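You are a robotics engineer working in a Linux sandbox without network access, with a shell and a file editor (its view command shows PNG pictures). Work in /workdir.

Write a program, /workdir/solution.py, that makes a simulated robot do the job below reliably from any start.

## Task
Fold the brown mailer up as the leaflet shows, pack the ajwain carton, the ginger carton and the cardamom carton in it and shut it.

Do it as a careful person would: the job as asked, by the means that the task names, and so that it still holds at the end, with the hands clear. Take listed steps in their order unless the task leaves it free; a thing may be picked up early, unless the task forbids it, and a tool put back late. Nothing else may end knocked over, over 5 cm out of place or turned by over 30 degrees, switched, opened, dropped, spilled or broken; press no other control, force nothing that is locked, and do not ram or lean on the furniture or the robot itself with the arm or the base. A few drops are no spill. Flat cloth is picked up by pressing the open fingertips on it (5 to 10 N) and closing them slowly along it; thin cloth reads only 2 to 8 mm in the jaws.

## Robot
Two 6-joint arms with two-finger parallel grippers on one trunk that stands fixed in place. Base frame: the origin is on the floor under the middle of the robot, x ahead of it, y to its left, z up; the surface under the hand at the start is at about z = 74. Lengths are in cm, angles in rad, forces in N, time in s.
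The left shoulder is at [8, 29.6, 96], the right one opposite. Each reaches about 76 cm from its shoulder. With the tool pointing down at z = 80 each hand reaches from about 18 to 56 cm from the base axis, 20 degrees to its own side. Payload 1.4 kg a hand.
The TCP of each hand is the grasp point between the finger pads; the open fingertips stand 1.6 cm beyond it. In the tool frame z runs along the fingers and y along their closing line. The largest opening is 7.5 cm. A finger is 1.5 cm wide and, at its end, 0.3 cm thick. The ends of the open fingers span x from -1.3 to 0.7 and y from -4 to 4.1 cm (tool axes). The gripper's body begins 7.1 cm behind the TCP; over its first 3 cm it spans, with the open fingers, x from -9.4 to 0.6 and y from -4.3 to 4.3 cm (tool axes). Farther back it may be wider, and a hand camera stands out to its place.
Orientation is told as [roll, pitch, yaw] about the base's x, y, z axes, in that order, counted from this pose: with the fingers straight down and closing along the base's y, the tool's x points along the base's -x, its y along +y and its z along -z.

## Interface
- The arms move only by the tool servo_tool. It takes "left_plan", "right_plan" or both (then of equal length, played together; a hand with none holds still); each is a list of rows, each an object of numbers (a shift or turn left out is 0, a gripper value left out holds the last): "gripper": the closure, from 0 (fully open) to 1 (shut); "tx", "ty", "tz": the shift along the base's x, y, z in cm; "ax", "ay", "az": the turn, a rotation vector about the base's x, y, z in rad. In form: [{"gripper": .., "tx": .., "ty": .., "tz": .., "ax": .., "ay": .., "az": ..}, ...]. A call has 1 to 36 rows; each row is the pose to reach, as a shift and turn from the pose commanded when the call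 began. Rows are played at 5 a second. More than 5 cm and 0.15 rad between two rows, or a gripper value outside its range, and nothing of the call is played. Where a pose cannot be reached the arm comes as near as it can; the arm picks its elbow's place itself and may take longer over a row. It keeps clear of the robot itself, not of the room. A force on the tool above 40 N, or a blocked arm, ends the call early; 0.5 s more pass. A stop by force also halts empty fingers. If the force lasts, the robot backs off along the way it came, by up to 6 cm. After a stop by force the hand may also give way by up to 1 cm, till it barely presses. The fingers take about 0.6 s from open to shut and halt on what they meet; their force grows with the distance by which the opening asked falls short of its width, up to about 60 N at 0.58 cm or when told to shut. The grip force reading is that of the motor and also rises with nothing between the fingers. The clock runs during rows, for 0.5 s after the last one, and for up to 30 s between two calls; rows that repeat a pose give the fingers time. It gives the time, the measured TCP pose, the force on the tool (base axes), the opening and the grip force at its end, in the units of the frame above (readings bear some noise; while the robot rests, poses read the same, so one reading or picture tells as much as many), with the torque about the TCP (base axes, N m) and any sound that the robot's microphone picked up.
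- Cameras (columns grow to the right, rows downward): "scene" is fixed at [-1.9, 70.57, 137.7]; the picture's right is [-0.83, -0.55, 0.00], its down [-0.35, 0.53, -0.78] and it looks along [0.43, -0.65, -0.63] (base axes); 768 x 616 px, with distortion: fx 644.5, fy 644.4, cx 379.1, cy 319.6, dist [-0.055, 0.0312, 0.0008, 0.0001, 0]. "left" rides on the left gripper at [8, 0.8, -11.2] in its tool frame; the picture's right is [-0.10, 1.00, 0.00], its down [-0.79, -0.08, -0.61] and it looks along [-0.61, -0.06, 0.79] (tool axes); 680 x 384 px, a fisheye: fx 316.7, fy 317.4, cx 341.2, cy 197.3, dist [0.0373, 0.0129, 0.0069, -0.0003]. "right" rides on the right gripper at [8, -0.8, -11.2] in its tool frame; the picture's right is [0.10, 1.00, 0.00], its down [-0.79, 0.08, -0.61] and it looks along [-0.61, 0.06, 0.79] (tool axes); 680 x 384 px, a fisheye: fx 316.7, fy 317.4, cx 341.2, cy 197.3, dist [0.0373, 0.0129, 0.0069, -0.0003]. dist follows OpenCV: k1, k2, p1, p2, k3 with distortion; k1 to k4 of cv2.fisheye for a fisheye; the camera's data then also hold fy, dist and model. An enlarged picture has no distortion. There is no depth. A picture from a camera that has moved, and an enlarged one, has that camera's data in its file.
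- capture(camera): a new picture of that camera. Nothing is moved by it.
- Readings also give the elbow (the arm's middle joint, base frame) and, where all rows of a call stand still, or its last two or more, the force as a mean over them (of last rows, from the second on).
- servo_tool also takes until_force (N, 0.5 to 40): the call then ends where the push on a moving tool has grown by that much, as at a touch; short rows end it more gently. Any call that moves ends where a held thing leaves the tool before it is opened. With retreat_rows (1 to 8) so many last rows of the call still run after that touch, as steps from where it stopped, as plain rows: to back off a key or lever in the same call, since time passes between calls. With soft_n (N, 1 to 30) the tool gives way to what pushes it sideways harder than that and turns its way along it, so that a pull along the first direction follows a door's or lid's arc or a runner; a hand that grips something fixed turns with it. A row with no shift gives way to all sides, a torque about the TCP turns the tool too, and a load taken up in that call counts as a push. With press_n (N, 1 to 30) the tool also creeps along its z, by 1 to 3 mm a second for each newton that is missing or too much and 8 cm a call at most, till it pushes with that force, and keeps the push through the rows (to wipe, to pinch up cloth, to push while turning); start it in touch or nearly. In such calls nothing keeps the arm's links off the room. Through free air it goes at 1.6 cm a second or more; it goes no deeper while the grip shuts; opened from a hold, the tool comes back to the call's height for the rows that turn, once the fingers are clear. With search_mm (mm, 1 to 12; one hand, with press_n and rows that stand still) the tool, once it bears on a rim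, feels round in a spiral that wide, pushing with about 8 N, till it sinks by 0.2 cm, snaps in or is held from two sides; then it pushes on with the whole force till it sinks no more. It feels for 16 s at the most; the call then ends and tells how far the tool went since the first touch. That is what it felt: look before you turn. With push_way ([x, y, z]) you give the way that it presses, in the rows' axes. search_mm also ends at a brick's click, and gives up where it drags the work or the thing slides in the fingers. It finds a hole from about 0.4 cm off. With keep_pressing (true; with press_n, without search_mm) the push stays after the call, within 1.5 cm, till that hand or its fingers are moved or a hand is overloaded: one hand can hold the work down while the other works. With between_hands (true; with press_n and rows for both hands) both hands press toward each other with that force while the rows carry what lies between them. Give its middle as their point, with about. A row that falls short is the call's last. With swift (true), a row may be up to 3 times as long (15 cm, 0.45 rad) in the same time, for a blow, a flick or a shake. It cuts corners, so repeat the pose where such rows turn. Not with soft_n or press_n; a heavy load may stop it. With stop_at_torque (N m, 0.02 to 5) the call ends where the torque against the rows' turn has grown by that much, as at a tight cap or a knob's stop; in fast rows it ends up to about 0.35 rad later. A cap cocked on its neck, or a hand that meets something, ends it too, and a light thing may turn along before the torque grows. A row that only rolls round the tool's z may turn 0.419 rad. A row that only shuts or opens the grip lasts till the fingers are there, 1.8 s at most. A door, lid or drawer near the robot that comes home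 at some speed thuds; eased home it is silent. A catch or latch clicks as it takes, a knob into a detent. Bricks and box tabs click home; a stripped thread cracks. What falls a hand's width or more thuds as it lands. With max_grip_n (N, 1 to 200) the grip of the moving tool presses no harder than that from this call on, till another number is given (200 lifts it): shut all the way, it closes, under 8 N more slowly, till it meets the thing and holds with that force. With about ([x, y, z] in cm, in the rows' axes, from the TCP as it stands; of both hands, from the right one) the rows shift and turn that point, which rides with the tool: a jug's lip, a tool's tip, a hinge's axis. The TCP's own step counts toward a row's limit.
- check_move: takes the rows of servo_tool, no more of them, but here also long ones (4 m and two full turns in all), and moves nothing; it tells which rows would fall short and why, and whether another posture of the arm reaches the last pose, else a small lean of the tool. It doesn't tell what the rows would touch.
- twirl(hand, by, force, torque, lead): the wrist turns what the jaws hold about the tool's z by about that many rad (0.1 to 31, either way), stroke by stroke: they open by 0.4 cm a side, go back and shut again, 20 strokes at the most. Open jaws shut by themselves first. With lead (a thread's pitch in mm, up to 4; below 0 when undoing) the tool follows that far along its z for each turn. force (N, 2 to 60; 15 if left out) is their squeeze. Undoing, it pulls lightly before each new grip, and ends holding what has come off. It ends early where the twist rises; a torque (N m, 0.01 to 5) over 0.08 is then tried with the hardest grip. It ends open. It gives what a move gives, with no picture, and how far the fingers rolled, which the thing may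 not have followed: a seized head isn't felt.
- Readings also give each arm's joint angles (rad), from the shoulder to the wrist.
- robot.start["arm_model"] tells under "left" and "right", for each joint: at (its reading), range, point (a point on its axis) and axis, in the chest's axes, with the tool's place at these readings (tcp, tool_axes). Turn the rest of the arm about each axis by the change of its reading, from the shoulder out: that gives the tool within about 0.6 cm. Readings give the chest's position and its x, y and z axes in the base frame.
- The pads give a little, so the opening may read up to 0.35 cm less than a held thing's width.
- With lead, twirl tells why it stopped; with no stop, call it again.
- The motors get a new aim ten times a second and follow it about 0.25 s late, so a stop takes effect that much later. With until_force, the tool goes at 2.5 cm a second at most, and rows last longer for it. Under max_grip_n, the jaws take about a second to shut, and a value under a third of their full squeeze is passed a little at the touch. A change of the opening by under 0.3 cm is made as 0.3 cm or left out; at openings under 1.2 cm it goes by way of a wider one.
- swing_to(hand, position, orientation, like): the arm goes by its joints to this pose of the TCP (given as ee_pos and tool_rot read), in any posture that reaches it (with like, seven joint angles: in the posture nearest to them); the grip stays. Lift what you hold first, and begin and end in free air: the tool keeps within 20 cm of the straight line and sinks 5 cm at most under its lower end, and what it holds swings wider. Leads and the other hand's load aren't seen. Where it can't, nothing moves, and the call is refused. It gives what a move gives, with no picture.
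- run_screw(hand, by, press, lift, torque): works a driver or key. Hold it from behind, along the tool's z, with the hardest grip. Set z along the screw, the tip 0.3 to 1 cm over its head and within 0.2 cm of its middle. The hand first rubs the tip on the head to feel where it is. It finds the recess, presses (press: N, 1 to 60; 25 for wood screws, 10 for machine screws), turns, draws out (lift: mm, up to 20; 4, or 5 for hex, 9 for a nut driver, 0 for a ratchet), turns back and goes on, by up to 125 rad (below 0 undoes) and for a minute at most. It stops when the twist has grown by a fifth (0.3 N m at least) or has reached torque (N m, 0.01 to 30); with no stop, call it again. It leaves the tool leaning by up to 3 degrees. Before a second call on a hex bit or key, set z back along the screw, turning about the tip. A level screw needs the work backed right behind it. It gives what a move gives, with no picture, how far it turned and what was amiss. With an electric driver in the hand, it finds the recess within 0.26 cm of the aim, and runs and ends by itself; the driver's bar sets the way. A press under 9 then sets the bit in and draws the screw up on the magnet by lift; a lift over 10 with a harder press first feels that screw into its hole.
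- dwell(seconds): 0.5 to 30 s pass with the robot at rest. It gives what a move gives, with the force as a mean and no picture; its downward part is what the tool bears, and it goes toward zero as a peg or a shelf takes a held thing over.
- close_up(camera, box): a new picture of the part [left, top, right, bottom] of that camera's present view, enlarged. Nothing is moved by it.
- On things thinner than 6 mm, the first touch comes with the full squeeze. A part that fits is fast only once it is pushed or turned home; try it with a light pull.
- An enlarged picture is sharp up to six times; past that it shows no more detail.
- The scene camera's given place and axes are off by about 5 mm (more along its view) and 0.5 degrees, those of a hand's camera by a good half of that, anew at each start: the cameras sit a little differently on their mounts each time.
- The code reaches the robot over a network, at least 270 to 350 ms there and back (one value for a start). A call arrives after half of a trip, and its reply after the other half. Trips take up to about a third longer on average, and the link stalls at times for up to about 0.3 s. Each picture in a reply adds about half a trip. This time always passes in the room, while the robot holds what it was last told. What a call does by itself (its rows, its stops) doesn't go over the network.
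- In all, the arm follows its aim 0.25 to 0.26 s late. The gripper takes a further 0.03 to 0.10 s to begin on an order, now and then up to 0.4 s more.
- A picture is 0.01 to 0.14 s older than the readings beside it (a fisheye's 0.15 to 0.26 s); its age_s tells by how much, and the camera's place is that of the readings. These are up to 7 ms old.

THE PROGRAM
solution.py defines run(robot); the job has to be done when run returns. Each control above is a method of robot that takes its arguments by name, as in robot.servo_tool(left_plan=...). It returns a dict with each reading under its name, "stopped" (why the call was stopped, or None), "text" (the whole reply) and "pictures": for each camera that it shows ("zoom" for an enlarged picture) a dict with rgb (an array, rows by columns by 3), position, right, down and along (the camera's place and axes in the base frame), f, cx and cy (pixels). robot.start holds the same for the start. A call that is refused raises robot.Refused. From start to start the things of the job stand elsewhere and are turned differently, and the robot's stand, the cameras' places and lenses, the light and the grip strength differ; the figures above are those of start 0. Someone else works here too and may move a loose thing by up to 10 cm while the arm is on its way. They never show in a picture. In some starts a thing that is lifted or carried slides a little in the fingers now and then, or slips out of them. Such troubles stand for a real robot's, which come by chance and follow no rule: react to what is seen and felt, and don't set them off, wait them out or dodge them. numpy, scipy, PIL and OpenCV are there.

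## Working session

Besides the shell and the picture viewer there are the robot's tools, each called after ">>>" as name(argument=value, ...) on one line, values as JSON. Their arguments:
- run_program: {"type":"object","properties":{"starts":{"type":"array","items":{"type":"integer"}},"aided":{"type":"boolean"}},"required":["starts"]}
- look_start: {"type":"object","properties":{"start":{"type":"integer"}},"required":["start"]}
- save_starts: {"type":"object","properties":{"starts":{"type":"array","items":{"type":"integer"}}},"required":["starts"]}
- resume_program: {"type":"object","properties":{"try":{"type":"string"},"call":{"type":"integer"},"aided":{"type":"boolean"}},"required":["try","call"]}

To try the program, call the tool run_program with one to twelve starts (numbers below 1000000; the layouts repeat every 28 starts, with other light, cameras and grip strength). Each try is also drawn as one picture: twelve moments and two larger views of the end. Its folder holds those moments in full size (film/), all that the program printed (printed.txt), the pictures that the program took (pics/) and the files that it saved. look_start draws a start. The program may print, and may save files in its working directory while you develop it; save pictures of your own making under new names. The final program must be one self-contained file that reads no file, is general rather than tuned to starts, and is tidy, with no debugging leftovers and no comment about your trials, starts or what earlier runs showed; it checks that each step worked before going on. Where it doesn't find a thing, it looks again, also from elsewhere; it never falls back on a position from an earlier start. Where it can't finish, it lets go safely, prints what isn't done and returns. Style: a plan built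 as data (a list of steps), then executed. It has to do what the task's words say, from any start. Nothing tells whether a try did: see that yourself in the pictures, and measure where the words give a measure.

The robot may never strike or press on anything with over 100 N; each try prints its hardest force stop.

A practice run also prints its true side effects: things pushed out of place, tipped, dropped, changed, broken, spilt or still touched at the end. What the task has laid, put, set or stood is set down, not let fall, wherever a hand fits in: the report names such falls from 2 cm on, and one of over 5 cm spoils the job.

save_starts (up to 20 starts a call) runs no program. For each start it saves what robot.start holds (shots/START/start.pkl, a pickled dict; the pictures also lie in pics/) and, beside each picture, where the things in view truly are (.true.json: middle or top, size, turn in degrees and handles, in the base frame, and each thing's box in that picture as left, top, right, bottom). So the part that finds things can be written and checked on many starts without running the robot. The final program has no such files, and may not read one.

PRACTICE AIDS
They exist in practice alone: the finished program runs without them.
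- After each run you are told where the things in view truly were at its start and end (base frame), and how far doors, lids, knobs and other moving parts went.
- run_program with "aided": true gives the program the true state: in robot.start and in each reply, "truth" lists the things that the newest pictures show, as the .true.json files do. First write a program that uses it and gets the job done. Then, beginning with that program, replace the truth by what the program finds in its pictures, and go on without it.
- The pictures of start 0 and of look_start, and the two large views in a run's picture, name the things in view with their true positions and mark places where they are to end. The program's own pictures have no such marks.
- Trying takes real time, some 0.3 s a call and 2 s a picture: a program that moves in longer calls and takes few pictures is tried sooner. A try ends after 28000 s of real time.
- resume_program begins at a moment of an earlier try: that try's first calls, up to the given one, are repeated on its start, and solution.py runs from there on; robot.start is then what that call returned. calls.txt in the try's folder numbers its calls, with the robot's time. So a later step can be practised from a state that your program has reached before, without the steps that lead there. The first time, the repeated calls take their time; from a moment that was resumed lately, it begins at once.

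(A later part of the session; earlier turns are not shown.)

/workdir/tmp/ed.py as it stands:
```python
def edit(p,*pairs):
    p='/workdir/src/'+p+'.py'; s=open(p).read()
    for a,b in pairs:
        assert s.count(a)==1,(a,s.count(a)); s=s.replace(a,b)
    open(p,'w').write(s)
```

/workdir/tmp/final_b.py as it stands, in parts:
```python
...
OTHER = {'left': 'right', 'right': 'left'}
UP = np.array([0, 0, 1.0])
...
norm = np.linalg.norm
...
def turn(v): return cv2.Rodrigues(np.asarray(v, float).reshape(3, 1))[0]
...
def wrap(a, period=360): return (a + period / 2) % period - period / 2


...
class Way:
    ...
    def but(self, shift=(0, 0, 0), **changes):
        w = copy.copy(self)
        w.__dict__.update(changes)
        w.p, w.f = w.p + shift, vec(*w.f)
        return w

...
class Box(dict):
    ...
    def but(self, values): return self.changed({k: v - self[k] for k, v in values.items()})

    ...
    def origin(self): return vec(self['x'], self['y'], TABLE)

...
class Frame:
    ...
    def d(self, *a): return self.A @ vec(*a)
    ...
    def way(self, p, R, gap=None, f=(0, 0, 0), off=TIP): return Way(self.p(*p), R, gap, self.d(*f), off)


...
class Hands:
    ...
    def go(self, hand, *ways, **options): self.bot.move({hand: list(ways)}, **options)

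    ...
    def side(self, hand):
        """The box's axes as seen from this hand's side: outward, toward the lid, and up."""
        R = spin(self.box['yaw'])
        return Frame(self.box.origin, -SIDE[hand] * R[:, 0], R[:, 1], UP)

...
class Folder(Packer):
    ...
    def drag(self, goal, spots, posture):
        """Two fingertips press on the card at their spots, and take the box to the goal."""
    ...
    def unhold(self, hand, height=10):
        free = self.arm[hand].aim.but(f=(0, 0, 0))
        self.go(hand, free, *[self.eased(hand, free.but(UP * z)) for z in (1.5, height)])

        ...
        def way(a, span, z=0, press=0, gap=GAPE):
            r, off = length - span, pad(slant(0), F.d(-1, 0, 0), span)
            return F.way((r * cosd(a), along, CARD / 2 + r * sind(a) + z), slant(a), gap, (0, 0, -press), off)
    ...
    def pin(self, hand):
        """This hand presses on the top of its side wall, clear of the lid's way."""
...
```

```bash
cd /workdir && sed -n 470,640p src/job.py; cat src/plan.py
```

```text
        self.go(hand, way, hold=2, max_grip_n=200)
        self.go(hand, self.eased(hand, way.but(UP * 6)))

    def by_corner(self, hand): return self.side(hand).way((15, -7, 14), stance(hand, 20, 0, 85))

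    def round_lid(self, hand):
        """The way of the hand on the lid's side to the base, past the raised lid."""
        F = crease(self.box, 'front')
        return [self.eased(hand, F.way(p, F.tool((0, -tand(lean), -1), (0, 1, 0))))
                for *p, lean in ((-27, 17, 20, 0), (-5, 17, 20, 0), (-5.5, 4, 13, 12))]

    def turn_to_face(self):
        """Takes the box by its front wall and turns it till that wall faces the robot."""
        hand, by = self.hands()[1], self.home - [self.box[k] for k in ('x', 'y', 'yaw')]
        by[2] = wrap(by[2])
        stages = [self.box.changed(dict(zip(('x', 'y', 'yaw'), by * t))) for t in np.linspace(0, 1, 9)]
        if abs(by[2]) > 40: self.park([OTHER[hand]])
        self.clasp(hand, LEAN, 5, self.round_lid(hand) if abs(by[2]) > 40 else [self.by_corner(hand)])
        self.go(hand, *[self.by_front(hand, b, 0, 5) for b in stages], step=2, hold=1)
        self.box = stages[-1]
        self.unclasp(hand)
        self.go(hand, self.by_corner(hand))

    def keep_home(self):
        """Brings the open box back if it has wandered from where it is folded."""
        if self.box['lid'] < 20 and (norm(self.box.origin[:2] - self.home[:2]) > 2 or abs(wrap(self.box['yaw'] - self.home[2])) > 6):
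            self.turn_to_face()
            self.look()

    def hold(self, hand, p, R, via=()):
        """Shut fingers press the base down at p."""
        way = self.eased(hand, Way(p + UP * 0.25, R, 0))
        self.go(hand, *[self.eased(hand, w) for w in (*via, way.but(UP * 10), way.but(UP * 2))])
        self.go(hand, way, way.but(f=-19 * UP), step=1.0)
        self.go(hand, way.but(f=-(19 + np.clip(30 - self.arm[hand].felt, -7, 3)) * UP))
        log('  holding', hand, round(self.arm[hand].felt))

    def unhold(self, hand, height=10):
        free = self.arm[hand].aim.but(f=(0, 0, 0))
        self.go(hand, free, *[self.eased(hand, free.but(UP * z)) for z in (1.5, height)])

    def prise(self, hand, F, length, along, angle=36):
        """Starts a flat flap: one finger presses at its crease, the other squeezes its edge, and the hand rolls it up."""
        slant = lambda a: F.tool((sind(a - 2.3), 0, -cosd(a - 2.3)), (0, 1, 0))

        def way(a, span, z=0, press=0, gap=GAPE):
            r, off = length - span, pad(slant(0), F.d(-1, 0, 0), span)
            return F.way((r * cosd(a), along, CARD / 2 + r * sind(a) + z), slant(a), gap, (0, 0, -press), off)
        span = GAPE - 1.3
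        self.go(hand, way(0, span, 10), way(0, span, 1.5), hold=1)
        self.go(hand, way(0, span), way(0, span, 0, 20), step=1.0)
        self.squeeze(hand, way(0, span, 0, 20, 5), 14, span + 0.2)
        span = self.arm[hand].width
        self.go(hand, *[way(a, span, 0, 20, 5) for a in np.linspace(0, angle, 9)], hold=10)
        trace(self, 'prised')
        self.go(hand, *[way(a, span, 0, 20, 5) for a in (angle - 10, angle - 18)])
        self.go(hand, way(angle - 18, span, 0, 20), hold=2, max_grip_n=200)
        self.go(hand, way(angle - 18, span), way(angle - 18, span, 1.5).but(F.d(0.8, 0, 0)), way(0, span, 10))

    def arc(self, F, along, knots, R, gap=0, behind=0.3):
        """Waypoints for a fingertip behind a panel. Each knot: the panel's angle, the radius, the push on its face,
        and the push toward its crease."""
        ways = []
        for one, two in zip(knots, knots[1:]):
            for a, r, face, inward in np.linspace(one, two, 2 + int(abs(two[0] - one[0]) / 8))[bool(ways):]:
                Q = turn(vec(0, -np.radians(a), 0))
                ways.append(F.way(Q @ vec(r, along, -behind), R(a), gap, Q @ vec(-inward, 0, face)))
        return ways

    def slip_under(self, hand, F, length, along, R):
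        """Shut fingers slide along the table, under the raised edge of a flap."""
        way = lambda r, z, f=(0, 0, 0): F.way((length + r, along, z), R, 0, f)
        self.go(hand, way(3, 9), way(1.6, 1.2))
        self.go(hand, way(1.3, 0.15, (0, 0, -2)), way(-1, 0.15, (-3, 0, -1)), step=0.7)
        trace(self, 'under')

    def start_front(self):
        """Bends the front wall up a little, so that a finger can get under it."""
        hand, holder = self.hands()
        F = crease(self.box, 'front')
        self.hold(holder, F.p(-10.5, 3, 0), F.tool((tand(48), 0, -1), (0, 1, 0)))
        self.prise(hand, F, 7.25, 4)
        self.unhold(holder)

    def hold_behind(self, holder):
        """The hand on the front's side presses the base, leaning away from the back wall."""
        B = crease(self.box, 'back')
        self.hold(holder, B.p(-6.5, -2, 0), B.tool((tand(54), 0, -1), (0, 1, 0)))

    def start_tuck(self):
        """Bends the tuck flap up a little, so that a finger can get under it and the lid."""
        holder, hand = self.hands()
        F = crease(self.box, 'tuck')
        self.go(hand, F.way((0, 3, 10), F.tool((0, 0, -1), (0, 1, 0)), GAPE))
        self.hold_behind(holder)
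        self.prise(hand, F, 6.59, 2)
        self.unhold(holder)

    def overfold(self, hand, F, along, R, angle):
        """A fingertip behind a wall takes it on, far past upright, keeps it there till the crease has set, and lets it back."""
        arc = lambda *knots: self.arc(F, along, knots, lambda a: R)
        far, push = (angle, 6.1, 11.5, 0), 11.5
        ways = arc((70, 6, 3.5, 0), (128, 6.1, 3.5, 0), far)
        self.go(hand, *ways, step=1.5)
        for _ in range(9):
            r, _, z = F.of(self.arm[hand].tip())
            short = angle - 3 - atand(z, r)
            log(f'  short {short:.1f} push {push:.0f} felt {self.arm[hand].felt:.0f}', ang(self, hand)[-12:])
            push = np.clip(push + np.clip(0.5 * short - 2 * (short < -0.5), -4, 2.5 * (self.arm[hand].felt < 33)), 5, 22)
            self.go(hand, ways[-1].but(f=unit(ways[-1].f) * push), hold=4)
        trace(self, 'held')
        self.go(hand, *arc((angle, 6.1, min(push, 11.5), 0), (128, 6.1, 3.5, 0), (100, 6, 0.5, 0), (60, 6, 0, 0)), step=1.5)
        self.go(hand, F.way((12, along + 1, 8), R))
        if abs(short) > 8: raise Trouble('the finger did not take the wall over')

    def raise_back(self):
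        """A finger lifts the lid by its far edge, moves down to the back wall, and creases that."""
        holder, hand = self.hands()
        F = crease(self.box, 'back')
        R = F.tool((-1, -0.5, -0.78), (0, 1, 0))
        arc = lambda *knots: self.arc(F, 2, knots, lambda a: R)
        self.go(hand, F.way((27, 2, 12), R, 0))
        self.hold_behind(holder)
        if self.box['back'] < 30:
            self.slip_under(hand, F, 24.85, 2, R)
            self.go(hand, *arc((1.5, 23.7, 0, 2), (12, 23.5, 0.7, 0), (40, 23.1, 1, 0), (115, 23.1, 1, 0), (50, 23.1, 0, 0)), step=3.5)
        self.go(hand, *arc((45, 20, 0, 0), (45, 6, 0, 0), (70, 6, 3.5, 0)), step=2.5)
        self.overfold(hand, F, 2, R, 154)
        self.go(hand, F.way((24, 3, 14), R))
        self.unhold(holder, 4)
        self.go(holder, self.arm[holder].aim.but(F.d(-12, 0, 7)))
        self.box['lid'] = -14

    def raise_front(self):
        hand, holder = self.hands()
        F = crease(self.box, 'front')
        R = F.tool((-1, 0.2, -0.7), (0, 1, 0))
        self.go(hand, F.way((10, 3, 8), R, 0))
        self.hold(holder, F.p(-8.2, -3, 0), F.tool((tand(2), -tand(20), -1), (0, 1, 0)), self.round_lid(holder))
        if self.box['front'] < 30: self.slip_under(hand, F, 7.25, 3, R)
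        self.go(hand, *self.arc(F, 3, [(6, 6.2, 1, 3), (25, 6.1, 4.5, 3), (50, 6, 3.5, 0), (70, 6, 3.5, 0)], lambda a: R), step=1.5)
        self.overfold(hand, F, 3, R, 150)
        self.unhold(holder)
        self.go(holder, *self.round_lid(holder)[::-1])

    def beside(self, hand, gap=0):
        S = self.side(hand)
        return S.way((22, -4, 15), S.tool((-0.5, 0, -1), (0, -1, 0)), gap)

    def steady(self, hand):
        """This hand reaches in between the walls and holds the base down."""
        S = self.side(hand)
        R = S.tool((-tand(11), tand(LEAN), -1), (0, -1, 0))
        self.hold(hand, S.p(4.2, -0.7, CARD / 2), R, [S.way((13, -4, 13), R, 0)] * int(S.of(self.arm[hand].tip())[0] > 10))

    def unsteady(self, hand):
        self.unhold(hand, 11)
        S, aim = self.side(hand), self.arm[hand].aim
        self.go(hand, aim.but(S.d(15 - S.of(aim.p)[0], -4, 3)))

    def fold_ear(self, hand, wall):
        """A finger sweeps the ear round its crease, well into the box, and lets it spring back square."""
        S, name = self.side(hand), f'{hand} {wall} ear'
        F = crease(self.box, name, UP)
        R = lambda a: S.tool((-1, 0, -1.15), (0, np.interp(a, (-55, -10), (-0.35, -0.1)), 1))
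        arc = lambda *knots: [w.but(UP * (TABLE + 1.8 - w.p[2])) for w in self.arc(F, 5.65 + 2, knots, R, behind=0.55)]
        rest = min(self.box[name], 20)
        reach = arc((rest - 36, 4.6, 0, 0), (rest - 4, 4.3, 0, 0), (rest + 30, 4.3, 1.7, 0), (90, 4.4, 1.7, 0), (150, 4.3, 1.7, 0))
        self.steady(OTHER[hand])
        self.go(hand, self.beside(hand), S.way((21, 0, 8), R(0)), reach[0].but(S.d(7, 0, 1)), reach[0])
        self.go(hand, *reach, step=1.5)


# ---- The plan ----
class Step(NamedTuple):
    words: str
    move: Callable               # what the hands do, with these arguments
    arguments: tuple = ()
    creases: dict = None         # how the creases should stand after it: {name: (expected, least, most)}
    before: Callable = None      # puts the mailer back if it has left its place


def across(*step): return Step(*step, before=Folder.keep_across)
def at_home(*step): return Step(*step, before=Folder.keep_home)
def raised(wall): return {wall: (88, 68, 108), **{f'{hand} {wall} ear': (-25, -80, 30) for hand in HANDS}}


OPEN = {'lid': (-14, -45, 20)}
TURNED_IN = 91, 70, 125
SHUT = {'lid': (90, 80, 100), 'tuck': TURNED_IN, 'left wing': TURNED_IN, 'right wing': TURNED_IN}
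PLAN = [
    Step('find the blank', Folder.survey),
    *[Step(f'set the {name} carton aside', Folder.set_aside, (name,), {}) for name in CARTONS],
    Step('lay the blank across the table', Folder.lay_across),
    across('lift the edge of the front wall', Folder.start_front, (), {'front': (13, 6, 40)}),
    across('lift the edge of the tuck flap', Folder.start_tuck, (), {'tuck': (13, 6, 40)}),
    across('raise the back wall', Folder.raise_back, (), raised('back')),
    Step('raise the front wall', Folder.raise_front, (), raised('front')),
    Step('turn the box to face the robot', Folder.turn_to_face, (), {}),
    *[at_home(f'fold in the {hand} {wall} ear', Folder.fold_ear, (hand, wall), {f'{hand} {wall} ear': (88, 62, 125)})
      for hand in HANDS for wall in ('front', 'back')],
    *[at_home(f'lift the edge of the {hand} side', Folder.start_side, (hand,), {f'{hand} outer': (16, 8, 70)}) for hand in HANDS],
    at_home('set the back wall upright', Folder.true_up, ('right',), {'back': (88, 75, 105)}),
    *[at_home(f'roll and lock the {hand} side', Folder.fold_side, (hand,), {f'{hand} outer': (90, 80, 100)}) for hand in HANDS],
    at_home('pack the ajwain carton', Folder.pack, ('ajwain', 3.6)),
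    at_home('pack the ginger carton', Folder.pack, ('ginger', -3.6)),
    at_home('make room for the third carton', Folder.make_room),
    at_home('pack the cardamom carton', Folder.pack, ('cardamom', -0.2), OPEN),
    at_home('keep the ajwain carton off the right wall', Folder.off_wall, ('right', 'ajwain')),
    at_home('keep the ginger carton off the left wall', Folder.off_wall, ('left', 'ginger')),
    *[at_home(f'fold the {hand} lid wing', Folder.fold_wing, (hand,), {**OPEN, f'{hand} wing': TURNED_IN}) for hand in HANDS],
    at_home('fold the tuck flap', Folder.fold_tuck, ('right',), {**OPEN, 'tuck': (53, 35, 125)}),
    at_home('shut the lid', Folder.close_lid, ('right',), SHUT),
]


def carry_out(job, step, tries=4):
    """Does a step and looks at what came of it; if it did not work, backs off, looks, and tries again."""
    creases = step.creases or {}
    for attempt in range(tries):
        try:
            if attempt and step.move is not Folder.survey: job.look({name: job.box[name] for name in creases})
            if step.before: step.before(job)
            step.move(job, *step.arguments)
            if step.creases is not None: job.look({name: limits[0] for name, limits in creases.items()})
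            off = [name for name, (_, least, most) in creases.items() if not least < job.box[name] < most]
            if not off: return
            raise Trouble(f'the {off[0]} stands at {job.box[off[0]]:.0f} degrees')
        except Trouble as why:
            log('TROUBLE', why)
            fail(job)
            job.withdraw()
            if attempt == tries - 1: raise
```

```bash
cd /workdir && cat src/base.py; cat fin.py mk.py
```

```text
import copy
import re
from typing import Callable, NamedTuple

import cv2
import numpy as np
from scipy.optimize import least_squares
from scipy.spatial.transform import Rotation as Rot

# ---- Small geometry (cm, N; angles in degrees where a name ends in d or the plan gives them) ----
HANDS = ('left', 'right')
SIDE = {'left': 1, 'right': -1}
OTHER = {'left': 'right', 'right': 'left'}
UP = np.array([0, 0, 1.0])
TABLE = 74.0
DOWN = np.diag([-1.0, 1.0, -1.0])
norm = np.linalg.norm


class Trouble(Exception):
    """A step did not work."""


def vec(*a): return np.array(a, float)
def unit(v): return np.asarray(v, float) / norm(v)
def turn(v): return cv2.Rodrigues(np.asarray(v, float).reshape(3, 1))[0]
def spin(deg): return turn(UP * np.radians(deg))
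def rotvec(R): return Rot.from_matrix(R).as_rotvec()
def sind(a): return np.sin(np.radians(a))
def cosd(a): return np.cos(np.radians(a))
def tand(a): return np.tan(np.radians(a))
def atand(y, x): return np.degrees(np.arctan2(y, x))
def wrap(a, period=360): return (a + period / 2) % period - period / 2


def tool(z, x):
    """The tool's axes: fingers along z, camera side toward x."""
    z = unit(z)
    x = unit(np.asarray(x, float) - z * (z @ x))
    return np.column_stack([x, np.cross(z, x), z])


# ---- The arms ----
JOINTS = [0, 1, 3, 4, 5, 6]
STIFF = vec(80, 80, 80, 12, 11, 11) * 100        # N cm / rad
RUB = vec(3, 9, 7, 5, 5, 4) / 1000               # lag of each joint from friction, rad
SAG = vec(0, 3, -3, 0, 0, 0) / 1000
BENT = 0.75                                      # least angle of the elbow; a straighter arm does not keep to its path
FLEX = 0.08                                      # give of the links, as a share of the motors' give
TIP = vec(-0.2, 0, 1.6)                          # end of the shut fingers in the tool frame
GAPE = 7.5
# The gripper's outermost points in the tool frame (camera, plate, open fingers, wrist), and the space that the robot's stand takes.
HULL = np.array([(x, s * y, z) for s in (1, -1) for x, y, z in (
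    (10.3, 2, -11), (10.3, 2, -14.5), (-9.4, 4.3, -7.1), (-7, 6.6, -5.9), (1, 6.6, -5.9), (5, 5, -20), (-5, 5, -20))])
STAND = vec(19.8, 45.5, 87.8)


class Chain:
    def __init__(self, model, chest):
        self.zero = np.array(model['at'])[JOINTS]
        self.limits = np.array(model['range'])[JOINTS]
        self.points = np.array(model['point'])[JOINTS] + chest
        self.axes = np.array([unit(model['axis'][j]) for j in JOINTS])
        self.tcp = np.array(model['tcp']) + chest
        self.R = Rot.from_matrix(np.array(model['tool_axes']).T).as_matrix()

    def adjusted(self, x):
        """This arm with joint offsets x[:6], and its foot shifted by x[6:9] and turned by x[9:12]."""
        c, B, foot = copy.copy(self), turn(x[9:12]), self.points[0]
        c.zero, c.axes, c.R = self.zero - x[:6], self.axes @ B.T, B @ self.R
        c.points, c.tcp = ((p - foot) @ B.T + foot + x[6:9] for p in (self.points, self.tcp))
        return c

    def links(self, q):
        R, t, points, axes = np.eye(3), np.zeros(3), [], []
        for p, a, d in zip(self.points, self.axes, q - self.zero):
            points.append(R @ p + t)
            axes.append(R @ a)
            Q = turn(a * d)
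            R, t = R @ Q, t + R @ (p - Q @ p)
        return R @ self.tcp + t, R @ self.R, np.array(points), np.array(axes)

    def fk(self, q): return self.links(q)[:2]

    def jac(self, q, off=np.zeros(3)):
        p, R, points, axes = self.links(q)
        return p, R, np.vstack([np.cross(axes, p + R @ off - points).T, axes.T])

    def ik(self, p, R, q, rounds=40):
        weight = vec(1, 1, 1, 20, 20, 20)
        for _ in range(rounds):
            a, B, J = self.jac(q)
            e, J = np.r_[p - a, rotvec(R @ B.T)] * weight, J * weight[:, None]
            if e @ e < 1e-4: break
            dq = np.linalg.solve(J.T @ J + np.eye(6), J.T @ e)
            q = np.clip(q + dq * min(1, 0.4 / (np.abs(dq).max() + 1e-9)), *self.limits.T)
        return q, norm(e)


class Way:
    """A waypoint: the tool's point `off` is at p and bears on the work with f; the jaws are `gap` apart."""
    def __init__(self, p, R, gap=None, f=(0, 0, 0), off=TIP):
        self.p, self.R, self.gap, self.f, self.off = vec(*p), R, gap, vec(*f), vec(*off)

    @property
    def tcp(self): return self.p - self.R @ self.off

    def but(self, shift=(0, 0, 0), **changes):
        w = copy.copy(self)
        w.__dict__.update(changes)
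        w.p, w.f = w.p + shift, vec(*w.f)
        return w

    def angle(self, o): return norm(rotvec(o.R @ self.R.T))

    def rows_to(self, o, step):
        """How many rows the move takes; toward the table it goes slowly."""
        sinking = (self.tcp[2] - o.tcp[2]) * (o.p[2] < TABLE + 10)
        return max(norm(o.tcp - self.tcp) / step + norm(o.f - self.f) / 4, self.angle(o) / 0.12, sinking / 2, 1)

    def toward(self, o, t):
        p = self.tcp + self.R @ o.off
        return Way(p + (o.p - p) * t, turn(rotvec(o.R @ self.R.T) * t) @ self.R,
                   self.gap + (o.gap - self.gap) * t, self.f + (o.f - self.f) * t, o.off)


class Arm:
    """One arm: `told` is the kinematics that the robot reads and takes, `true` the calibrated one."""
    def __init__(self, name, start):
        self.name, self.side = name, SIDE[name]
        self.told = self.true = Chain(start['arm_model'][name], vec(*start['chest position']))
        self.mount = np.zeros(6)
        self.read(start)
        self.rebase(self.width)

    def read(self, reply):
        get = lambda key: reply[f'{self.name}_{key}']
        self.reading = vec(*get('ee_pos')), Rot.from_euler('xyz', get('tool_rot')).as_matrix() @ DOWN
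        self.q = self.told.ik(*self.reading, np.array(get('joint angles'))[JOINTS])[0]
        self.width, self.felt = get('width'), norm(get('contact_force'))

    def rebase(self, gap):
        """Takes the measured pose as the commanded one."""
        self.sent, self.goal, self.loaded, self.lag = self.reading, self.q, self.q, np.zeros(6)
        p, R = self.true.fk(self.q)
        self.aim = Way(p + R @ TIP, R, gap)

    def pose(self): return self.true.fk(self.q - FLEX * (self.loaded - self.q))

    def tip(self):
        p, R = self.pose()
        return p + R @ self.aim.off

    def push(self):
        """The force of the tool on the work, from the give of the joints."""
        J, w = self.true.jac(self.q, self.aim.off)[2][:3], 1 / (STIFF * RUB)
        return np.linalg.lstsq(J.T * w[:, None], STIFF * (self.loaded - self.q) * w, rcond=None)[0]

    def solve(self, w):
        seed = vec(np.arctan2(w.p[1] - 30 * self.side, w.p[0] - 6), 0.5, 1.4, 1.0, self.told.limits[4].mean(), 0)
        return self.true.ik(w.tcp, w.R, np.clip(seed, *self.true.limits.T), 60)

    def halfway(self, a, b):
        """The waypoint between two others, turned the way round that the wrist can go."""
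        return a.toward(b, 0.5).but(R=self.true.fk((self.solve(a)[0] + self.solve(b)[0]) / 2)[1])

    def reaches(self, w, margin=0.05):
        q, miss = self.solve(w)
        free = np.abs(q - self.true.limits.T).min() > margin and q[2] > BENT + margin
        return miss < 0.05 and free and not (np.abs(HULL @ w.R.T + w.tcp) < STAND).all(1).any()

    def nearest(self, w, q):
        """Joint angles within their ranges that bring the point to its place, with the tool turned as little as need be."""
        def misses(q):
            p, R = self.true.fk(q)
            return np.r_[p + R @ w.off - w.p, 2 * rotvec(R @ w.R.T)]
        low, high = self.true.limits.T + [[0.015], [-0.015]]
        low[2] = BENT
        best = least_squares(misses, np.clip(q, low, high), bounds=(low, high), max_nfev=30)
        log(f'  eased {norm(best.fun[:3]):.1f} {norm(best.fun[3:]) / 2 * 57:.0f}') if norm(best.fun) > 0.1 else 0
        if norm(best.fun) > 0.5: raise Trouble(f'the {self.name} hand cannot reach {np.round(w.p)}')
        return best.x

    def rows(self, ways):
        """For each waypoint the joints' aim: led by their give under the load, and by their friction."""
        goal, before, lag, out = self.goal, self.q, self.lag, []
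        for w in ways:
            goal, miss = self.true.ik(w.tcp, w.R, goal)
            if miss > 0.1 or goal[2] < BENT: goal = self.nearest(w, goal)
            give = self.true.jac(goal, w.off)[2][:3].T @ w.f / STIFF
            lag = np.clip(lag + 2 * (goal + FLEX * give - before), -RUB, RUB)
            before, loaded = goal + FLEX * give, goal + (1 + FLEX) * give
            out.append((self.told.fk(np.clip(loaded + lag + SAG, *self.told.limits.T)), w, goal, loaded, lag))
        return out

    def takes(self, rows):
        """Whether the steps between these rows are short enough for the servo."""
        poses = [self.sent] + [row[0] for row in rows]
        return all(norm(b - a) < 4.9 and norm(rotvec(B @ A.T)) < 0.148 for (a, A), (b, B) in zip(poses, poses[1:]))


class Bot:
    def __init__(self, robot):
        self.robot, self.reply, self.clicks = robot, robot.start, 0
        self.arm = {h: Arm(h, robot.start) for h in HANDS}

    def rows(self, paths, step, finer=1):
        """Cuts waypoints, {hand: [Way, ...]}, into rows that keep both hands in step with each other."""
        now, ways = {h: self.arm[h].aim for h in paths}, {h: [] for h in paths}
        for i in range(max(map(len, paths.values()))):
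            nxt = {h: p[min(i, len(p) - 1)] for h, p in paths.items()}
            nxt = {h: w.but(gap=now[h].gap) if w.gap is None else w for h, w in nxt.items()}
            wide = any(now[h].angle(w) > 2.0 for h, w in nxt.items())
            for stage in [{h: self.arm[h].halfway(now[h], w) for h, w in nxt.items()}, nxt] if wide else [nxt]:
                n = int(np.ceil(finer * max(now[h].rows_to(w, step) for h, w in stage.items()) - 1e-6))
                for h in paths: ways[h] += [now[h].toward(stage[h], (j + 1) / n) for j in range(n)]
                now = stage
        rows = {h: self.arm[h].rows(w) for h, w in ways.items()}
        return rows if finer > 2 or all(self.arm[h].takes(r) for h, r in rows.items()) else self.rows(paths, step, finer * 1.4)

    def plans(self, rows):
        plans = {}
        for h, part in rows.items():
            p0, R0 = self.arm[h].sent
            plans[h + '_plan'] = [
                dict(zip(('tx', 'ty', 'tz', 'ax', 'ay', 'az', 'gripper'),
                         map(float, (*(p - p0), *rotvec(R @ R0.T), np.clip(1 - w.gap / GAPE, 0, 1)))))
                for (p, R), w, *_ in part]
        return plans

    def allows(self, hand, *ways):
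        """Whether the robot would take the hand through these waypoints, clear of its own body."""
        try:
            rows = self.rows({hand: ways}, 4.0)[hand]
            return 'fall short' not in self.robot.check_move(**self.plans({hand: rows[::-1 - len(rows) // 36][::-1]}))['text']
        except (Trouble, self.robot.Refused):
            return False

    def move(self, paths, step=4.0, hold=0, carrying=False, patience=2, **options):
        """Takes the hands through their waypoints. After a stop they go on more gently, unless their load is lost."""
        rows = {h: r + r[-1:] * hold for h, r in self.rows(paths, step).items()}
        for done in range(0, max(map(len, rows.values())), 36):
            stop = self.play({h: r[done:done + 36] for h, r in rows.items()}, options)
            if not stop: continue
            log('STOP', stop[:130])
            pressing = {h: [a.aim.but(f=0.85 * a.aim.f)] for h, a in self.arm.items() if h not in paths and a.aim.f.any()}
            self.regain()
            if not patience or carrying and 'left the tool' in stop: raise Trouble(f'a move ended early: {stop}')
            if pressing: self.move(pressing, 1, patience=patience - 1)
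            number = lambda pattern, default: float(next(iter(re.findall(pattern, stop)), default))
            done += int(number(r'row (\d+)', 1)) - (number(r'short by ([\d.]+)', 9) > 1.5)
            rest = {h: [w.but(f=0.85 * w.f) for _, w, *_ in r[done:]] for h, r in rows.items()}
            if all(rest.values()): self.move(rest, step / 2, 0, carrying, patience - 1, **options)
            return

    def take(self, reply):
        self.reply = reply
        self.clicks += reply['text'].count('click')
        for arm in self.arm.values(): arm.read(reply)

    def play(self, rows, options):
        """One call of the servo; returns why it ended early or fell short, if it did."""
        try:
            self.take(self.robot.servo_tool(**self.plans(rows), **options))
        except self.robot.Refused as why:
            raise Trouble(f'a move was refused: {why}')
        for h, part in rows.items():
            arm = self.arm[h]
            arm.sent, arm.aim, arm.goal, arm.loaded, arm.lag = part[-1]
        return self.reply['stopped'] or ' '.join(f'{k}: {v}' for k, v in self.reply.items() if 'out of reach' in k)

    def regain(self):
        """After a stop the commanded poses are unsure; each hand is sent to where it stands, to know them again."""
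        for h, arm in self.arm.items():
            arm.rebase(arm.aim.gap)
            p, R = arm.sent
            try:
                self.take(self.robot.swing_to(hand=h, position=p.tolist(), like=self.reply[f'{h}_joint angles'],
                                              orientation=Rot.from_matrix(R @ DOWN).as_euler('xyz').tolist()))
            except self.robot.Refused as why:
                print(f'The {h} hand stays as it stopped: {why}')

    def photo(self, camera):
        picture = self.robot.capture(camera=camera)['pictures'][camera]
        return View(picture, self.arm.get(camera))
#!/usr/bin/env python3
"""Builds the final solution.py: the sources without their logging lines."""
import re,py_compile,os
os.chdir('/workdir')
src=open('src/head.txt').read()+''.join(open(f'src/{f}.py').read() for f in('base','model','vision','job','plan','main'))
out=[l for l in src.split('\n') if not re.match(r'\s*(log|trace|peek|snap|keep|report|report_carton|fail)\(',l)]
open('solution.py','w').write('\n'.join(out)); py_compile.compile('solution.py',doraise=True); print(len(out),'lines')
#!/usr/bin/env python3
"""mk.py [stop] | mk.py run[:step],run[:step].. step [stop] : builds the development solution.py"""
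import sys,glob,base64,zlib,pickle,py_compile,os
os.chdir('/workdir'); a=sys.argv[1:]; state={}; stop=999
if len(a)>=2:
    for r in a[0].split(','):
        r,step=(r.split(':')+[a[1]])[:2]
        d=sorted(glob.glob('runs/*'))[-1] if r=='-' else glob.glob(f'runs/*{r}*')[-1] if '_' in r else glob.glob(f'runs/{int(r):03d}_*')[0]
        raw=open(f'{d}/ck{step}.pkl','rb').read(); st=pickle.loads(raw)[1]; state[st['t']]=base64.b64encode(zlib.compress(raw)).decode()
        print('resume',os.path.basename(d),'call',st['n'])
    a=a[2:]
if a: stop=int(a[0])
src=''.join(open(f'src/{f}.py').read() for f in('base','model','vision','job','plan','exp','dev'))
open('solution.py','w').write(src+f'STATE={state!r}\nFIRST={os.environ.get("FIRST",0)}\nSTOP={stop}\nFAILS={os.environ.get("FAILS",2)}\n'); py_compile.compile('solution.py',doraise=True)
```

```bash
cd /workdir && cp -r src tmp/src_b && cat > tmp/e1.py <<'EOF'
import sys
sys.path.insert(0,'tmp')
from ed import edit
edit('job',
('''    def drag(self, goal, spots, posture):
        """Two fingertips press on the card at their spots, and take the box to the goal."""''',
'''    def drag(self, goal, spots, posture, force):
        """Two fingertips press on the card at their spots, and pull the box to the goal with this force."""'''),
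('pull = 5.5 * heading', 'pull = force * heading'),
('''        """Slides the flat blank to this pose, with a hand on either side of its middle."""
        for _ in range(6):
            by = np.clip(1.1 * wrap(yaw - self.box['yaw']), -68, 68)
            if norm(self.box.origin[:2] - (x, y)) < 1.5 * slack and abs(by) < 6 * slack: return
''','''        """Slides the flat blank to this pose, with a hand on either side of its middle; they pull harder if it hardly follows."""
        force, last = 5.5, np.inf
        for attempt in range(9):
            by = np.clip(1.1 * wrap(yaw - self.box['yaw']), -68, 68)
            miss = max(norm(self.box.origin[:2] - (x, y)) / 1.5, abs(by) / 6)
            if miss < max(slack, 0.6 + attempt / 6): return
            force, last = min(force + 1.5 * (miss > 0.7 * last), 10), miss
            log(f'  drag {attempt} miss {miss:.2f} force {force}')
'''),
('''(-14, 0, 0, 26)), 55))''','''(-14, 0, 0, 26)), 55), force)'''),
('''    def pin(self, hand):
        """This hand presses on the top of its side wall, clear of the lid's way."""''',
'''    def pin(self, hand, force):
        """This hand presses on the top of its side wall, clear of the lid's way."""'''),
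('way(u, 7.9, 19), hold=1)','way(u, 7.9, force), hold=1)'),
('''        self.unhold(hand, 3)
        self.go(hand, self.arm[hand].aim.but(self.side(hand).d(9, -2, 4)))
''','''        """The fingers tilt toward upright before they lift, so that they do not hook the wall."""
        S, free = self.side(hand), self.arm[hand].aim.but(f=(0, 0, 0))
        steep = free.but(R=turn(np.cross(S.d(1, 0, 0), UP) * np.radians(15)) @ free.R)
        self.go(hand, free)
        self.go(hand, steep, hold=1)
        self.go(hand, steep.but(S.d(0.5, 0, 2)), step=1, hold=1)
        self.go(hand, steep.but(S.d(0.5, 0, 3)), free.but(S.d(9, -2, 7)))
'''),
('''        self.pin(OTHER[hand])
        self.go(hand, *self.doorway''','''        self.pin(OTHER[hand], 12)
        self.go(hand, *self.doorway'''),
('''        self.pin(OTHER[hand])
        above = self.eased''','''        self.pin(OTHER[hand], 19)
        above = self.eased'''),
)
EOF
python3 tmp/e1.py && ./fin.py && cp solution.py tmp/final_c.py && diff tmp/final_b.py tmp/final_c.py; cat tmp/rel.py; ls runs | tail -30
```

```text
1572 lines
1058,1059c1058,1059
<     def drag(self, goal, spots, posture):
<         """Two fingertips press on the card at their spots, and take the box to the goal."""
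---
>     def drag(self, goal, spots, posture, force):
>         """Two fingertips press on the card at their spots, and pull the box to the goal with this force."""
1066c1066
<             pull = 5.5 * heading / (norm(heading, axis=1)[:, None] + 0.02) - 10 * UP
---
>             pull = force * heading / (norm(heading, axis=1)[:, None] + 0.02) - 10 * UP
1075,1076c1075,1077
<         """Slides the flat blank to this pose, with a hand on either side of its middle."""
<         for _ in range(6):
---
>         """Slides the flat blank to this pose, with a hand on either side of its middle; they pull harder if it hardly follows."""
>         force, last = 5.5, np.inf
>         for attempt in range(9):
1078c1079,1081
<             if norm(self.box.origin[:2] - (x, y)) < 1.5 * slack and abs(by) < 6 * slack: return
---
>             miss = max(norm(self.box.origin[:2] - (x, y)) / 1.5, abs(by) / 6)
>             if miss < max(slack, 0.6 + attempt / 6): return
>             force, last = min(force + 1.5 * (miss > 0.7 * last), 10), miss
1082c1085
<             self.drag(goal, spots, lambda h, p: stance(h, 12, np.interp(p[0], (22, 30, 44, 60), (-14, 0, 0, 26)), 55))
---
>             self.drag(goal, spots, lambda h, p: stance(h, 12, np.interp(p[0], (22, 30, 44, 60), (-14, 0, 0, 26)), 55), force)
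1370c1373
<     def pin(self, hand):
---
>     def pin(self, hand, force):
1379c1382
<             if self.arm[hand].tip()[2] > TABLE + 7: self.go(hand, way(u, 7.9, 19), hold=1)
---
>             if self.arm[hand].tip()[2] > TABLE + 7: self.go(hand, way(u, 7.9, force), hold=1)
1387,1388c1390,1396
<         self.unhold(hand, 3)
<         self.go(hand, self.arm[hand].aim.but(self.side(hand).d(9, -2, 4)))
---
>         """The fingers tilt toward upright before they lift, so that they do not hook the wall."""
>         S, free = self.side(hand), self.arm[hand].aim.but(f=(0, 0, 0))
>         steep = free.but(R=turn(np.cross(S.d(1, 0, 0), UP) * np.radians(15)) @ free.R)
>         self.go(hand, free)
>         self.go(hand, steep, hold=1)
>         self.go(hand, steep.but(S.d(0.5, 0, 2)), step=1, hold=1)
>         self.go(hand, steep.but(S.d(0.5, 0, 3)), free.but(S.d(9, -2, 7)))
1396c1404
<         self.pin(OTHER[hand])
---
>         self.pin(OTHER[hand], 12)
1464c1472
<         self.pin(OTHER[hand])
---
>         self.pin(OTHER[hand], 19)
import sys
s=open('tmp/final_b.py').read()
s=s[:s.index('def run(robot)')]+'''def run(robot):
    T = {}
    job = Folder(robot); a = job.arm['left']; job.box = Box(40.7, 0.2, -92); S = job.side('left')
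    def show(tag):
        r = job.bot.reply
        for t in robot.capture(camera='left').get('truth', []): T[t['name']] = t
        robot.close_up(camera='left', box=[300, 130, 390, 195])
        print(tag, np.round(a.tip(), 2), r['left_contact_force'], *[(n, t.get('centre'), t.get('now')) for n in (' left wall top', ' lid') for t in [T.get('brown mailer' + n, {})]])
    p, R = a.true.fk(a.q)
    way = Way(p + R @ TIP + UP * 0.2, R, 0, f=(0, 0, -19))
    a.sent, a.aim, a.goal, a.loaded, a.lag = a.rows([way])[-1]
    free = way.but(f=(0, 0, 0))
    show('start')
'''+''.join('    '+l+'\n' for l in sys.argv[1:])
open('solution.py','w').write(s)
106_start127
106_start129
106_start133
106_start135
106_start136
106_start137
106_start139
107_start139
108_start139
108_start32
108_start42
108_start53
109_start53
110_start53
111_start200
111_start201
111_start202
111_start203
111_start204
111_start205
111_start206
111_start207
111_start208
111_start209
111_start210
111_start211
112_start200
113_start200
114_start200
115_start200
```

>>> run_program(starts=[200,209,212,213,214,215,216,217,218,219,220,221])

```text
start 200: the program ran to its end; ended at 1280 s after 596 calls; force stops 0; side effects: none; picture: runs/116_start200/film.png
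truly, at the start (base frame, cm): brown mailer middle [45.7, 2.5, 74.1], turned -133.0 degrees; ajwain carton middle [41.1, 31.4, 74.8], turned 73.0 degrees; brown mailer inside top [45.9, 2.3, 74.3], turned -133.0 degrees; ginger carton middle [66.1, 34.0, 74.8], turned -157.0 degrees; cardamom carton middle [33.2, -29.0, 74.8], turned 112.0 degrees; brown mailer right front ear middle [30.8, 0.0, 74.1], turned to -0.0 degrees (shut 90.0, open 0.0); brown mailer right wall top middle [33.7, -10.3, 74.1], turned to 0.0 degrees (shut 90.0, open 0.0); brown mailer right inner wall middle [31.1, -13.1, 74.1], turned to 0.0 degrees (shut 90.0, open 0.0); brown mailer right outer wall middle [36.5, -7.4, 74.1], turned to -0.0 degrees (shut 90.0, open 0.0); brown mailer front wall middle [38.9, 8.9, 74.1], turned to 0.0 degrees (shut 90.0, open 0.0); brown mailer right back ear middle [44.2, -12.5, 74.1], turned to 0.0 degrees (shut 90.0, open 0.0); brown mailer back wall middle [52.5, -3.8, 74.1], turned to -0.0 degrees (shut 90.0, open 0.0); brown mailer right lid wing middle [51.3, -18.4, 74.1], turned to 0.0 degrees (shut 90.0, open 0.0); brown mailer left front ear middle [47.1, 17.6, 74.1], turned to -0.0 degrees (shut 90.0, open 0.0); brown mailer left outer wall middle [54.9, 12.4, 74.1], turned to -0.0 degrees (shut 90.0, open 0.0); brown mailer lid middle [59.2, -10.0, 74.1], turned to -0.0 degrees (shut 90.0, open 0.0)
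truly, at the end (base frame, cm): brown mailer right wall top middle [39.8, -9.7, 81.4], turned to 90.5 degrees (shut 90.0, open 0.0); brown mailer left wall top middle [40.7, 9.3, 81.4], turned to 91.4 degrees (shut 90.0, open 0.0); brown mailer left outer wall middle [40.7, 9.7, 77.8], turned to 89.6 degrees (shut 90.0, open 0.0); brown mailer right outer wall middle [39.8, -10.0, 77.8], turned to 89.6 degrees (shut 90.0, open 0.0); brown mailer left lid wing middle [40.9, 8.5, 78.5], turned to 90.0 degrees (shut 90.0, open 0.0); brown mailer right lid wing middle [40.1, -8.8, 78.5], turned to 92.2 degrees (shut 90.0, open 0.0); brown mailer right inner wall middle [39.8, -9.3, 77.9], turned to 89.0 degrees (shut 90.0, open 0.0); brown mailer left inner wall middle [40.7, 8.9, 77.8], turned to 88.0 degrees (shut 90.0, open 0.0); brown mailer lid middle [40.3, -0.2, 81.2], turned to 91.5 degrees (shut 90.0, open 0.0); brown mailer back wall middle [45.9, -0.5, 77.8], turned to 90.9 degrees (shut 90.0, open 0.0); brown mailer front wall middle [34.6, 0.1, 77.8], turned to 89.4 degrees (shut 90.0, open 0.0); brown mailer tuck flap middle [34.9, 0.1, 77.7], turned to 88.1 degrees (shut 90.0, open 0.0)
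truly, parts that move: brown mailer right front ear turns from 90 (shut) to 0 (open) degrees: -0 at the start, -56.4 to 162.5 on the way, 89.5 at the end; brown mailer right wall top turns from 90 (shut) to 0 (open) degrees: 0 at the start, 0 to 99.5 on the way, 90.5 at the end; brown mailer right inner wall turns from 90 (shut) to 0 (open) degrees: 0 at the start, 0 to 111.1 on the way, 89 at the end; brown mailer right outer wall turns from 90 (shut) to 0 (open) degrees: -0 at the start, -0 to 90.3 on the way, 89.6 at the end; brown mailer front wall turns from 90 (shut) to 0 (open) degrees: 0 at the start, 0 to 154.5 on the way, 89.4 at the end; brown mailer right back ear turns from 90 (shut) to 0 (open) degrees: 0 at the start, -73.9 to 155.6 on the way, 89.5 at the end; brown mailer back wall turns from 90 (shut) to 0 (open) degrees: -0 at the start, -0 to 159.9 on the way, 90.9 at the end; brown mailer right lid wing turns from 90 (shut) to 0 (open) degrees: 0 at the start, 0 to 154.5 on the way, 92.2 at the end
The mailer is folded, packed and shut.

start 209: the program ran to its end; ended at 1310 s after 583 calls; force stops 0; side effects: none; picture: runs/116_start209/film.png
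truly, at the start (base frame, cm): brown mailer middle [36.2, 8.0, 74.1], turned 134.0 degrees; ajwain carton middle [34.5, 38.3, 74.8], turned -171.0 degrees; brown mailer inside top [36.0, 7.7, 74.3], turned 134.0 degrees; ginger carton middle [49.6, 32.3, 74.8], turned -144.0 degrees; cardamom carton middle [47.7, -33.5, 74.8], turned 0.0 degrees; brown mailer lid middle [23.1, -4.9, 74.1], turned to -0.0 degrees (shut 90.0, open 0.0); brown mailer back wall middle [29.6, 1.5, 74.1], turned to -0.0 degrees (shut 90.0, open 0.0); brown mailer left lid wing middle [31.1, -13.0, 74.1], turned to 0.0 degrees (shut 90.0, open 0.0); brown mailer left back ear middle [38.1, -7.0, 74.1], turned to 0.0 degrees (shut 90.0, open 0.0); brown mailer tuck flap middle [16.8, -11.0, 74.1], turned to -0.0 degrees (shut 90.0, open 0.0); brown mailer right lid wing middle [15.1, 3.3, 74.1], turned to 0.0 degrees (shut 90.0, open 0.0); brown mailer right back ear middle [21.3, 10.2, 74.1], turned to -0.0 degrees (shut 90.0, open 0.0); brown mailer left outer wall middle [45.7, -1.6, 74.1], turned to -0.0 degrees (shut 90.0, open 0.0); brown mailer right front ear middle [34.4, 23.0, 74.1], turned to -0.0 degrees (shut 90.0, open 0.0); brown mailer right wall top middle [24.0, 20.5, 74.1], turned to 0.0 degrees (shut 90.0, open 0.0); brown mailer right outer wall middle [26.8, 17.7, 74.1], turned to -0.0 degrees (shut 90.0, open 0.0)
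truly, at the end (base frame, cm): brown mailer left wall top middle [40.7, 9.8, 81.4], turned to 92.5 degrees (shut 90.0, open 0.0); brown mailer right wall top middle [40.9, -9.2, 81.4], turned to 91.5 degrees (shut 90.0, open 0.0); brown mailer left outer wall middle [40.7, 10.2, 77.8], turned to 89.6 degrees (shut 90.0, open 0.0); brown mailer left lid wing middle [40.9, 9.0, 78.5], turned to 90.5 degrees (shut 90.0, open 0.0); brown mailer right outer wall middle [40.9, -9.5, 77.8], turned to 89.6 degrees (shut 90.0, open 0.0); brown mailer left inner wall middle [40.7, 9.5, 77.8], turned to 86.9 degrees (shut 90.0, open 0.0); brown mailer right lid wing middle [41.1, -8.3, 78.5], turned to 91.2 degrees (shut 90.0, open 0.0); brown mailer right inner wall middle [40.9, -8.8, 77.8], turned to 88.0 degrees (shut 90.0, open 0.0); brown mailer lid middle [40.8, 0.3, 81.2], turned to 91.2 degrees (shut 90.0, open 0.0); brown mailer back wall middle [46.4, 0.4, 77.8], turned to 90.9 degrees (shut 90.0, open 0.0); brown mailer front wall middle [35.1, 0.3, 77.8], turned to 89.4 degrees (shut 90.0, open 0.0); leaflet middle [82.8, -16.3, 87.3], turned -96.0 degrees
truly, parts that move: brown mailer lid turns from 90 (shut) to 0 (open) degrees: -0 at the start, -31.4 to 91.5 on the way, 91.2 at the end; brown mailer back wall turns from 90 (shut) to 0 (open) degrees: -0 at the start, -0 to 157.2 on the way, 90.9 at the end; brown mailer left lid wing turns from 90 (shut) to 0 (open) degrees: 0 at the start, -6.3 to 151.8 on the way, 90.5 at the end; brown mailer left back ear turns from 90 (shut) to 0 (open) degrees: 0 at the start, -65.3 to 152.8 on the way, 89.5 at the end; brown mailer tuck flap turns from 90 (shut) to 0 (open) degrees: -0 at the start, -0 to 135.4 on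 the way, 88.4 at the end; brown mailer right lid wing turns from 90 (shut) to 0 (open) degrees: 0 at the start, 0 to 153 on the way, 91.2 at the end; brown mailer right back ear turns from 90 (shut) to 0 (open) degrees: -0 at the start, -65.3 to 157.9 on the way, 89.5 at the end; brown mailer left outer wall turns from 90 (shut) to 0 (open) degrees: -0 at the start, -0 to 90.3 on the way, 89.6 at the end
The mailer is folded, packed and shut.

start 212: the program ran to its end; ended at 1250 s after 566 calls; force stops 0; side effects: none; picture: runs/116_start212/film.png
truly, at the start (base frame, cm): brown mailer middle [46.5, -9.3, 74.1], turned 46.0 degrees; ajwain carton middle [36.8, 27.3, 74.8], turned -123.0 degrees; brown mailer inside top [46.2, -9.0, 74.3], turned 46.0 degrees; ginger carton middle [55.0, 27.6, 74.8], turned 41.0 degrees; cardamom carton middle [42.1, -45.9, 74.8], turned -150.0 degrees; brown mailer left wall top middle [34.4, -21.9, 74.1], turned to 0.0 degrees (shut 90.0, open 0.0); brown mailer left inner wall middle [31.7, -24.8, 74.1], turned to 0.0 degrees (shut 90.0, open 0.0); brown mailer left outer wall middle [37.1, -19.0, 74.1], turned to -0.0 degrees (shut 90.0, open 0.0); brown mailer left back ear middle [31.5, -11.7, 74.1], turned to 0.0 degrees (shut 90.0, open 0.0); brown mailer left front ear middle [44.8, -24.3, 74.1], turned to -0.0 degrees (shut 90.0, open 0.0); brown mailer left lid wing middle [25.3, -4.8, 74.1], turned to 0.0 degrees (shut 90.0, open 0.0); brown mailer back wall middle [39.7, -2.8, 74.1], turned to -0.0 degrees (shut 90.0, open 0.0); brown mailer front wall middle [53.2, -15.7, 74.1], turned to 0.0 degrees (shut 90.0, open 0.0); brown mailer lid middle [33.1, 3.5, 74.1], turned to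 -0.0 degrees (shut 90.0, open 0.0); brown mailer right back ear middle [48.1, 5.7, 74.1], turned to 0.0 degrees (shut 90.0, open 0.0); brown mailer tuck flap middle [26.8, 9.5, 74.1], turned to -0.0 degrees (shut 90.0, open 0.0)
truly, at the end (base frame, cm): brown mailer right wall top middle [39.6, -10.5, 81.4], turned to 91.1 degrees (shut 90.0, open 0.0); brown mailer left wall top middle [40.3, 8.6, 81.4], turned to 93.9 degrees (shut 90.0, open 0.0); brown mailer right outer wall middle [39.6, -10.8, 77.8], turned to 89.6 degrees (shut 90.0, open 0.0); brown mailer right lid wing middle [39.8, -9.6, 78.5], turned to 90.7 degrees (shut 90.0, open 0.0); brown mailer right inner wall middle [39.6, -10.1, 77.8], turned to 88.4 degrees (shut 90.0, open 0.0); brown mailer left outer wall middle [40.3, 8.9, 77.8], turned to 89.6 degrees (shut 90.0, open 0.0); brown mailer left lid wing middle [40.4, 7.7, 78.5], turned to 90.2 degrees (shut 90.0, open 0.0); brown mailer left inner wall middle [40.3, 8.2, 77.8], turned to 85.6 degrees (shut 90.0, open 0.0); brown mailer lid middle [40.0, -1.0, 81.2], turned to 91.3 degrees (shut 90.0, open 0.0); brown mailer back wall middle [45.5, -1.2, 77.8], turned to 91.0 degrees (shut 90.0, open 0.0); brown mailer front wall middle [34.3, -0.8, 77.8], turned to 89.4 degrees (shut 90.0, open 0.0)
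truly, parts that move: brown mailer left wall top turns from 90 (shut) to 0 (open) degrees: 0 at the start, 0 to 99.4 on the way, 93.9 at the end; brown mailer left inner wall turns from 90 (shut) to 0 (open) degrees: 0 at the start, 0 to 106.3 on the way, 85.6 at the end; brown mailer left outer wall turns from 90 (shut) to 0 (open) degrees: -0 at the start, -0 to 90.3 on the way, 89.6 at the end; brown mailer left back ear turns from 90 (shut) to 0 (open) degrees: 0 at the start, -64.4 to 153 on the way, 89.5 at the end; brown mailer left front ear turns from 90 (shut) to 0 (open) degrees: -0 at the start, -50.8 to 153.3 on the way, 89.5 at the end; brown mailer left lid wing turns from 90 (shut) to 0 (open) degrees: 0 at the start, -3.5 to 151.4 on the way, 90.2 at the end; brown mailer back wall turns from 90 (shut) to 0 (open) degrees: -0 at the start, -0 to 157 on the way, 91 at the end; brown mailer front wall turns from 90 (shut) to 0 (open) degrees: 0 at the start, 0 to 153 on the way, 89.4 at the end
The mailer is folded, packed and shut.

start 213: the program ran to its end; ended at 549 s after 287 calls; force stops 0; side effects: none; picture: runs/116_start213/film.png
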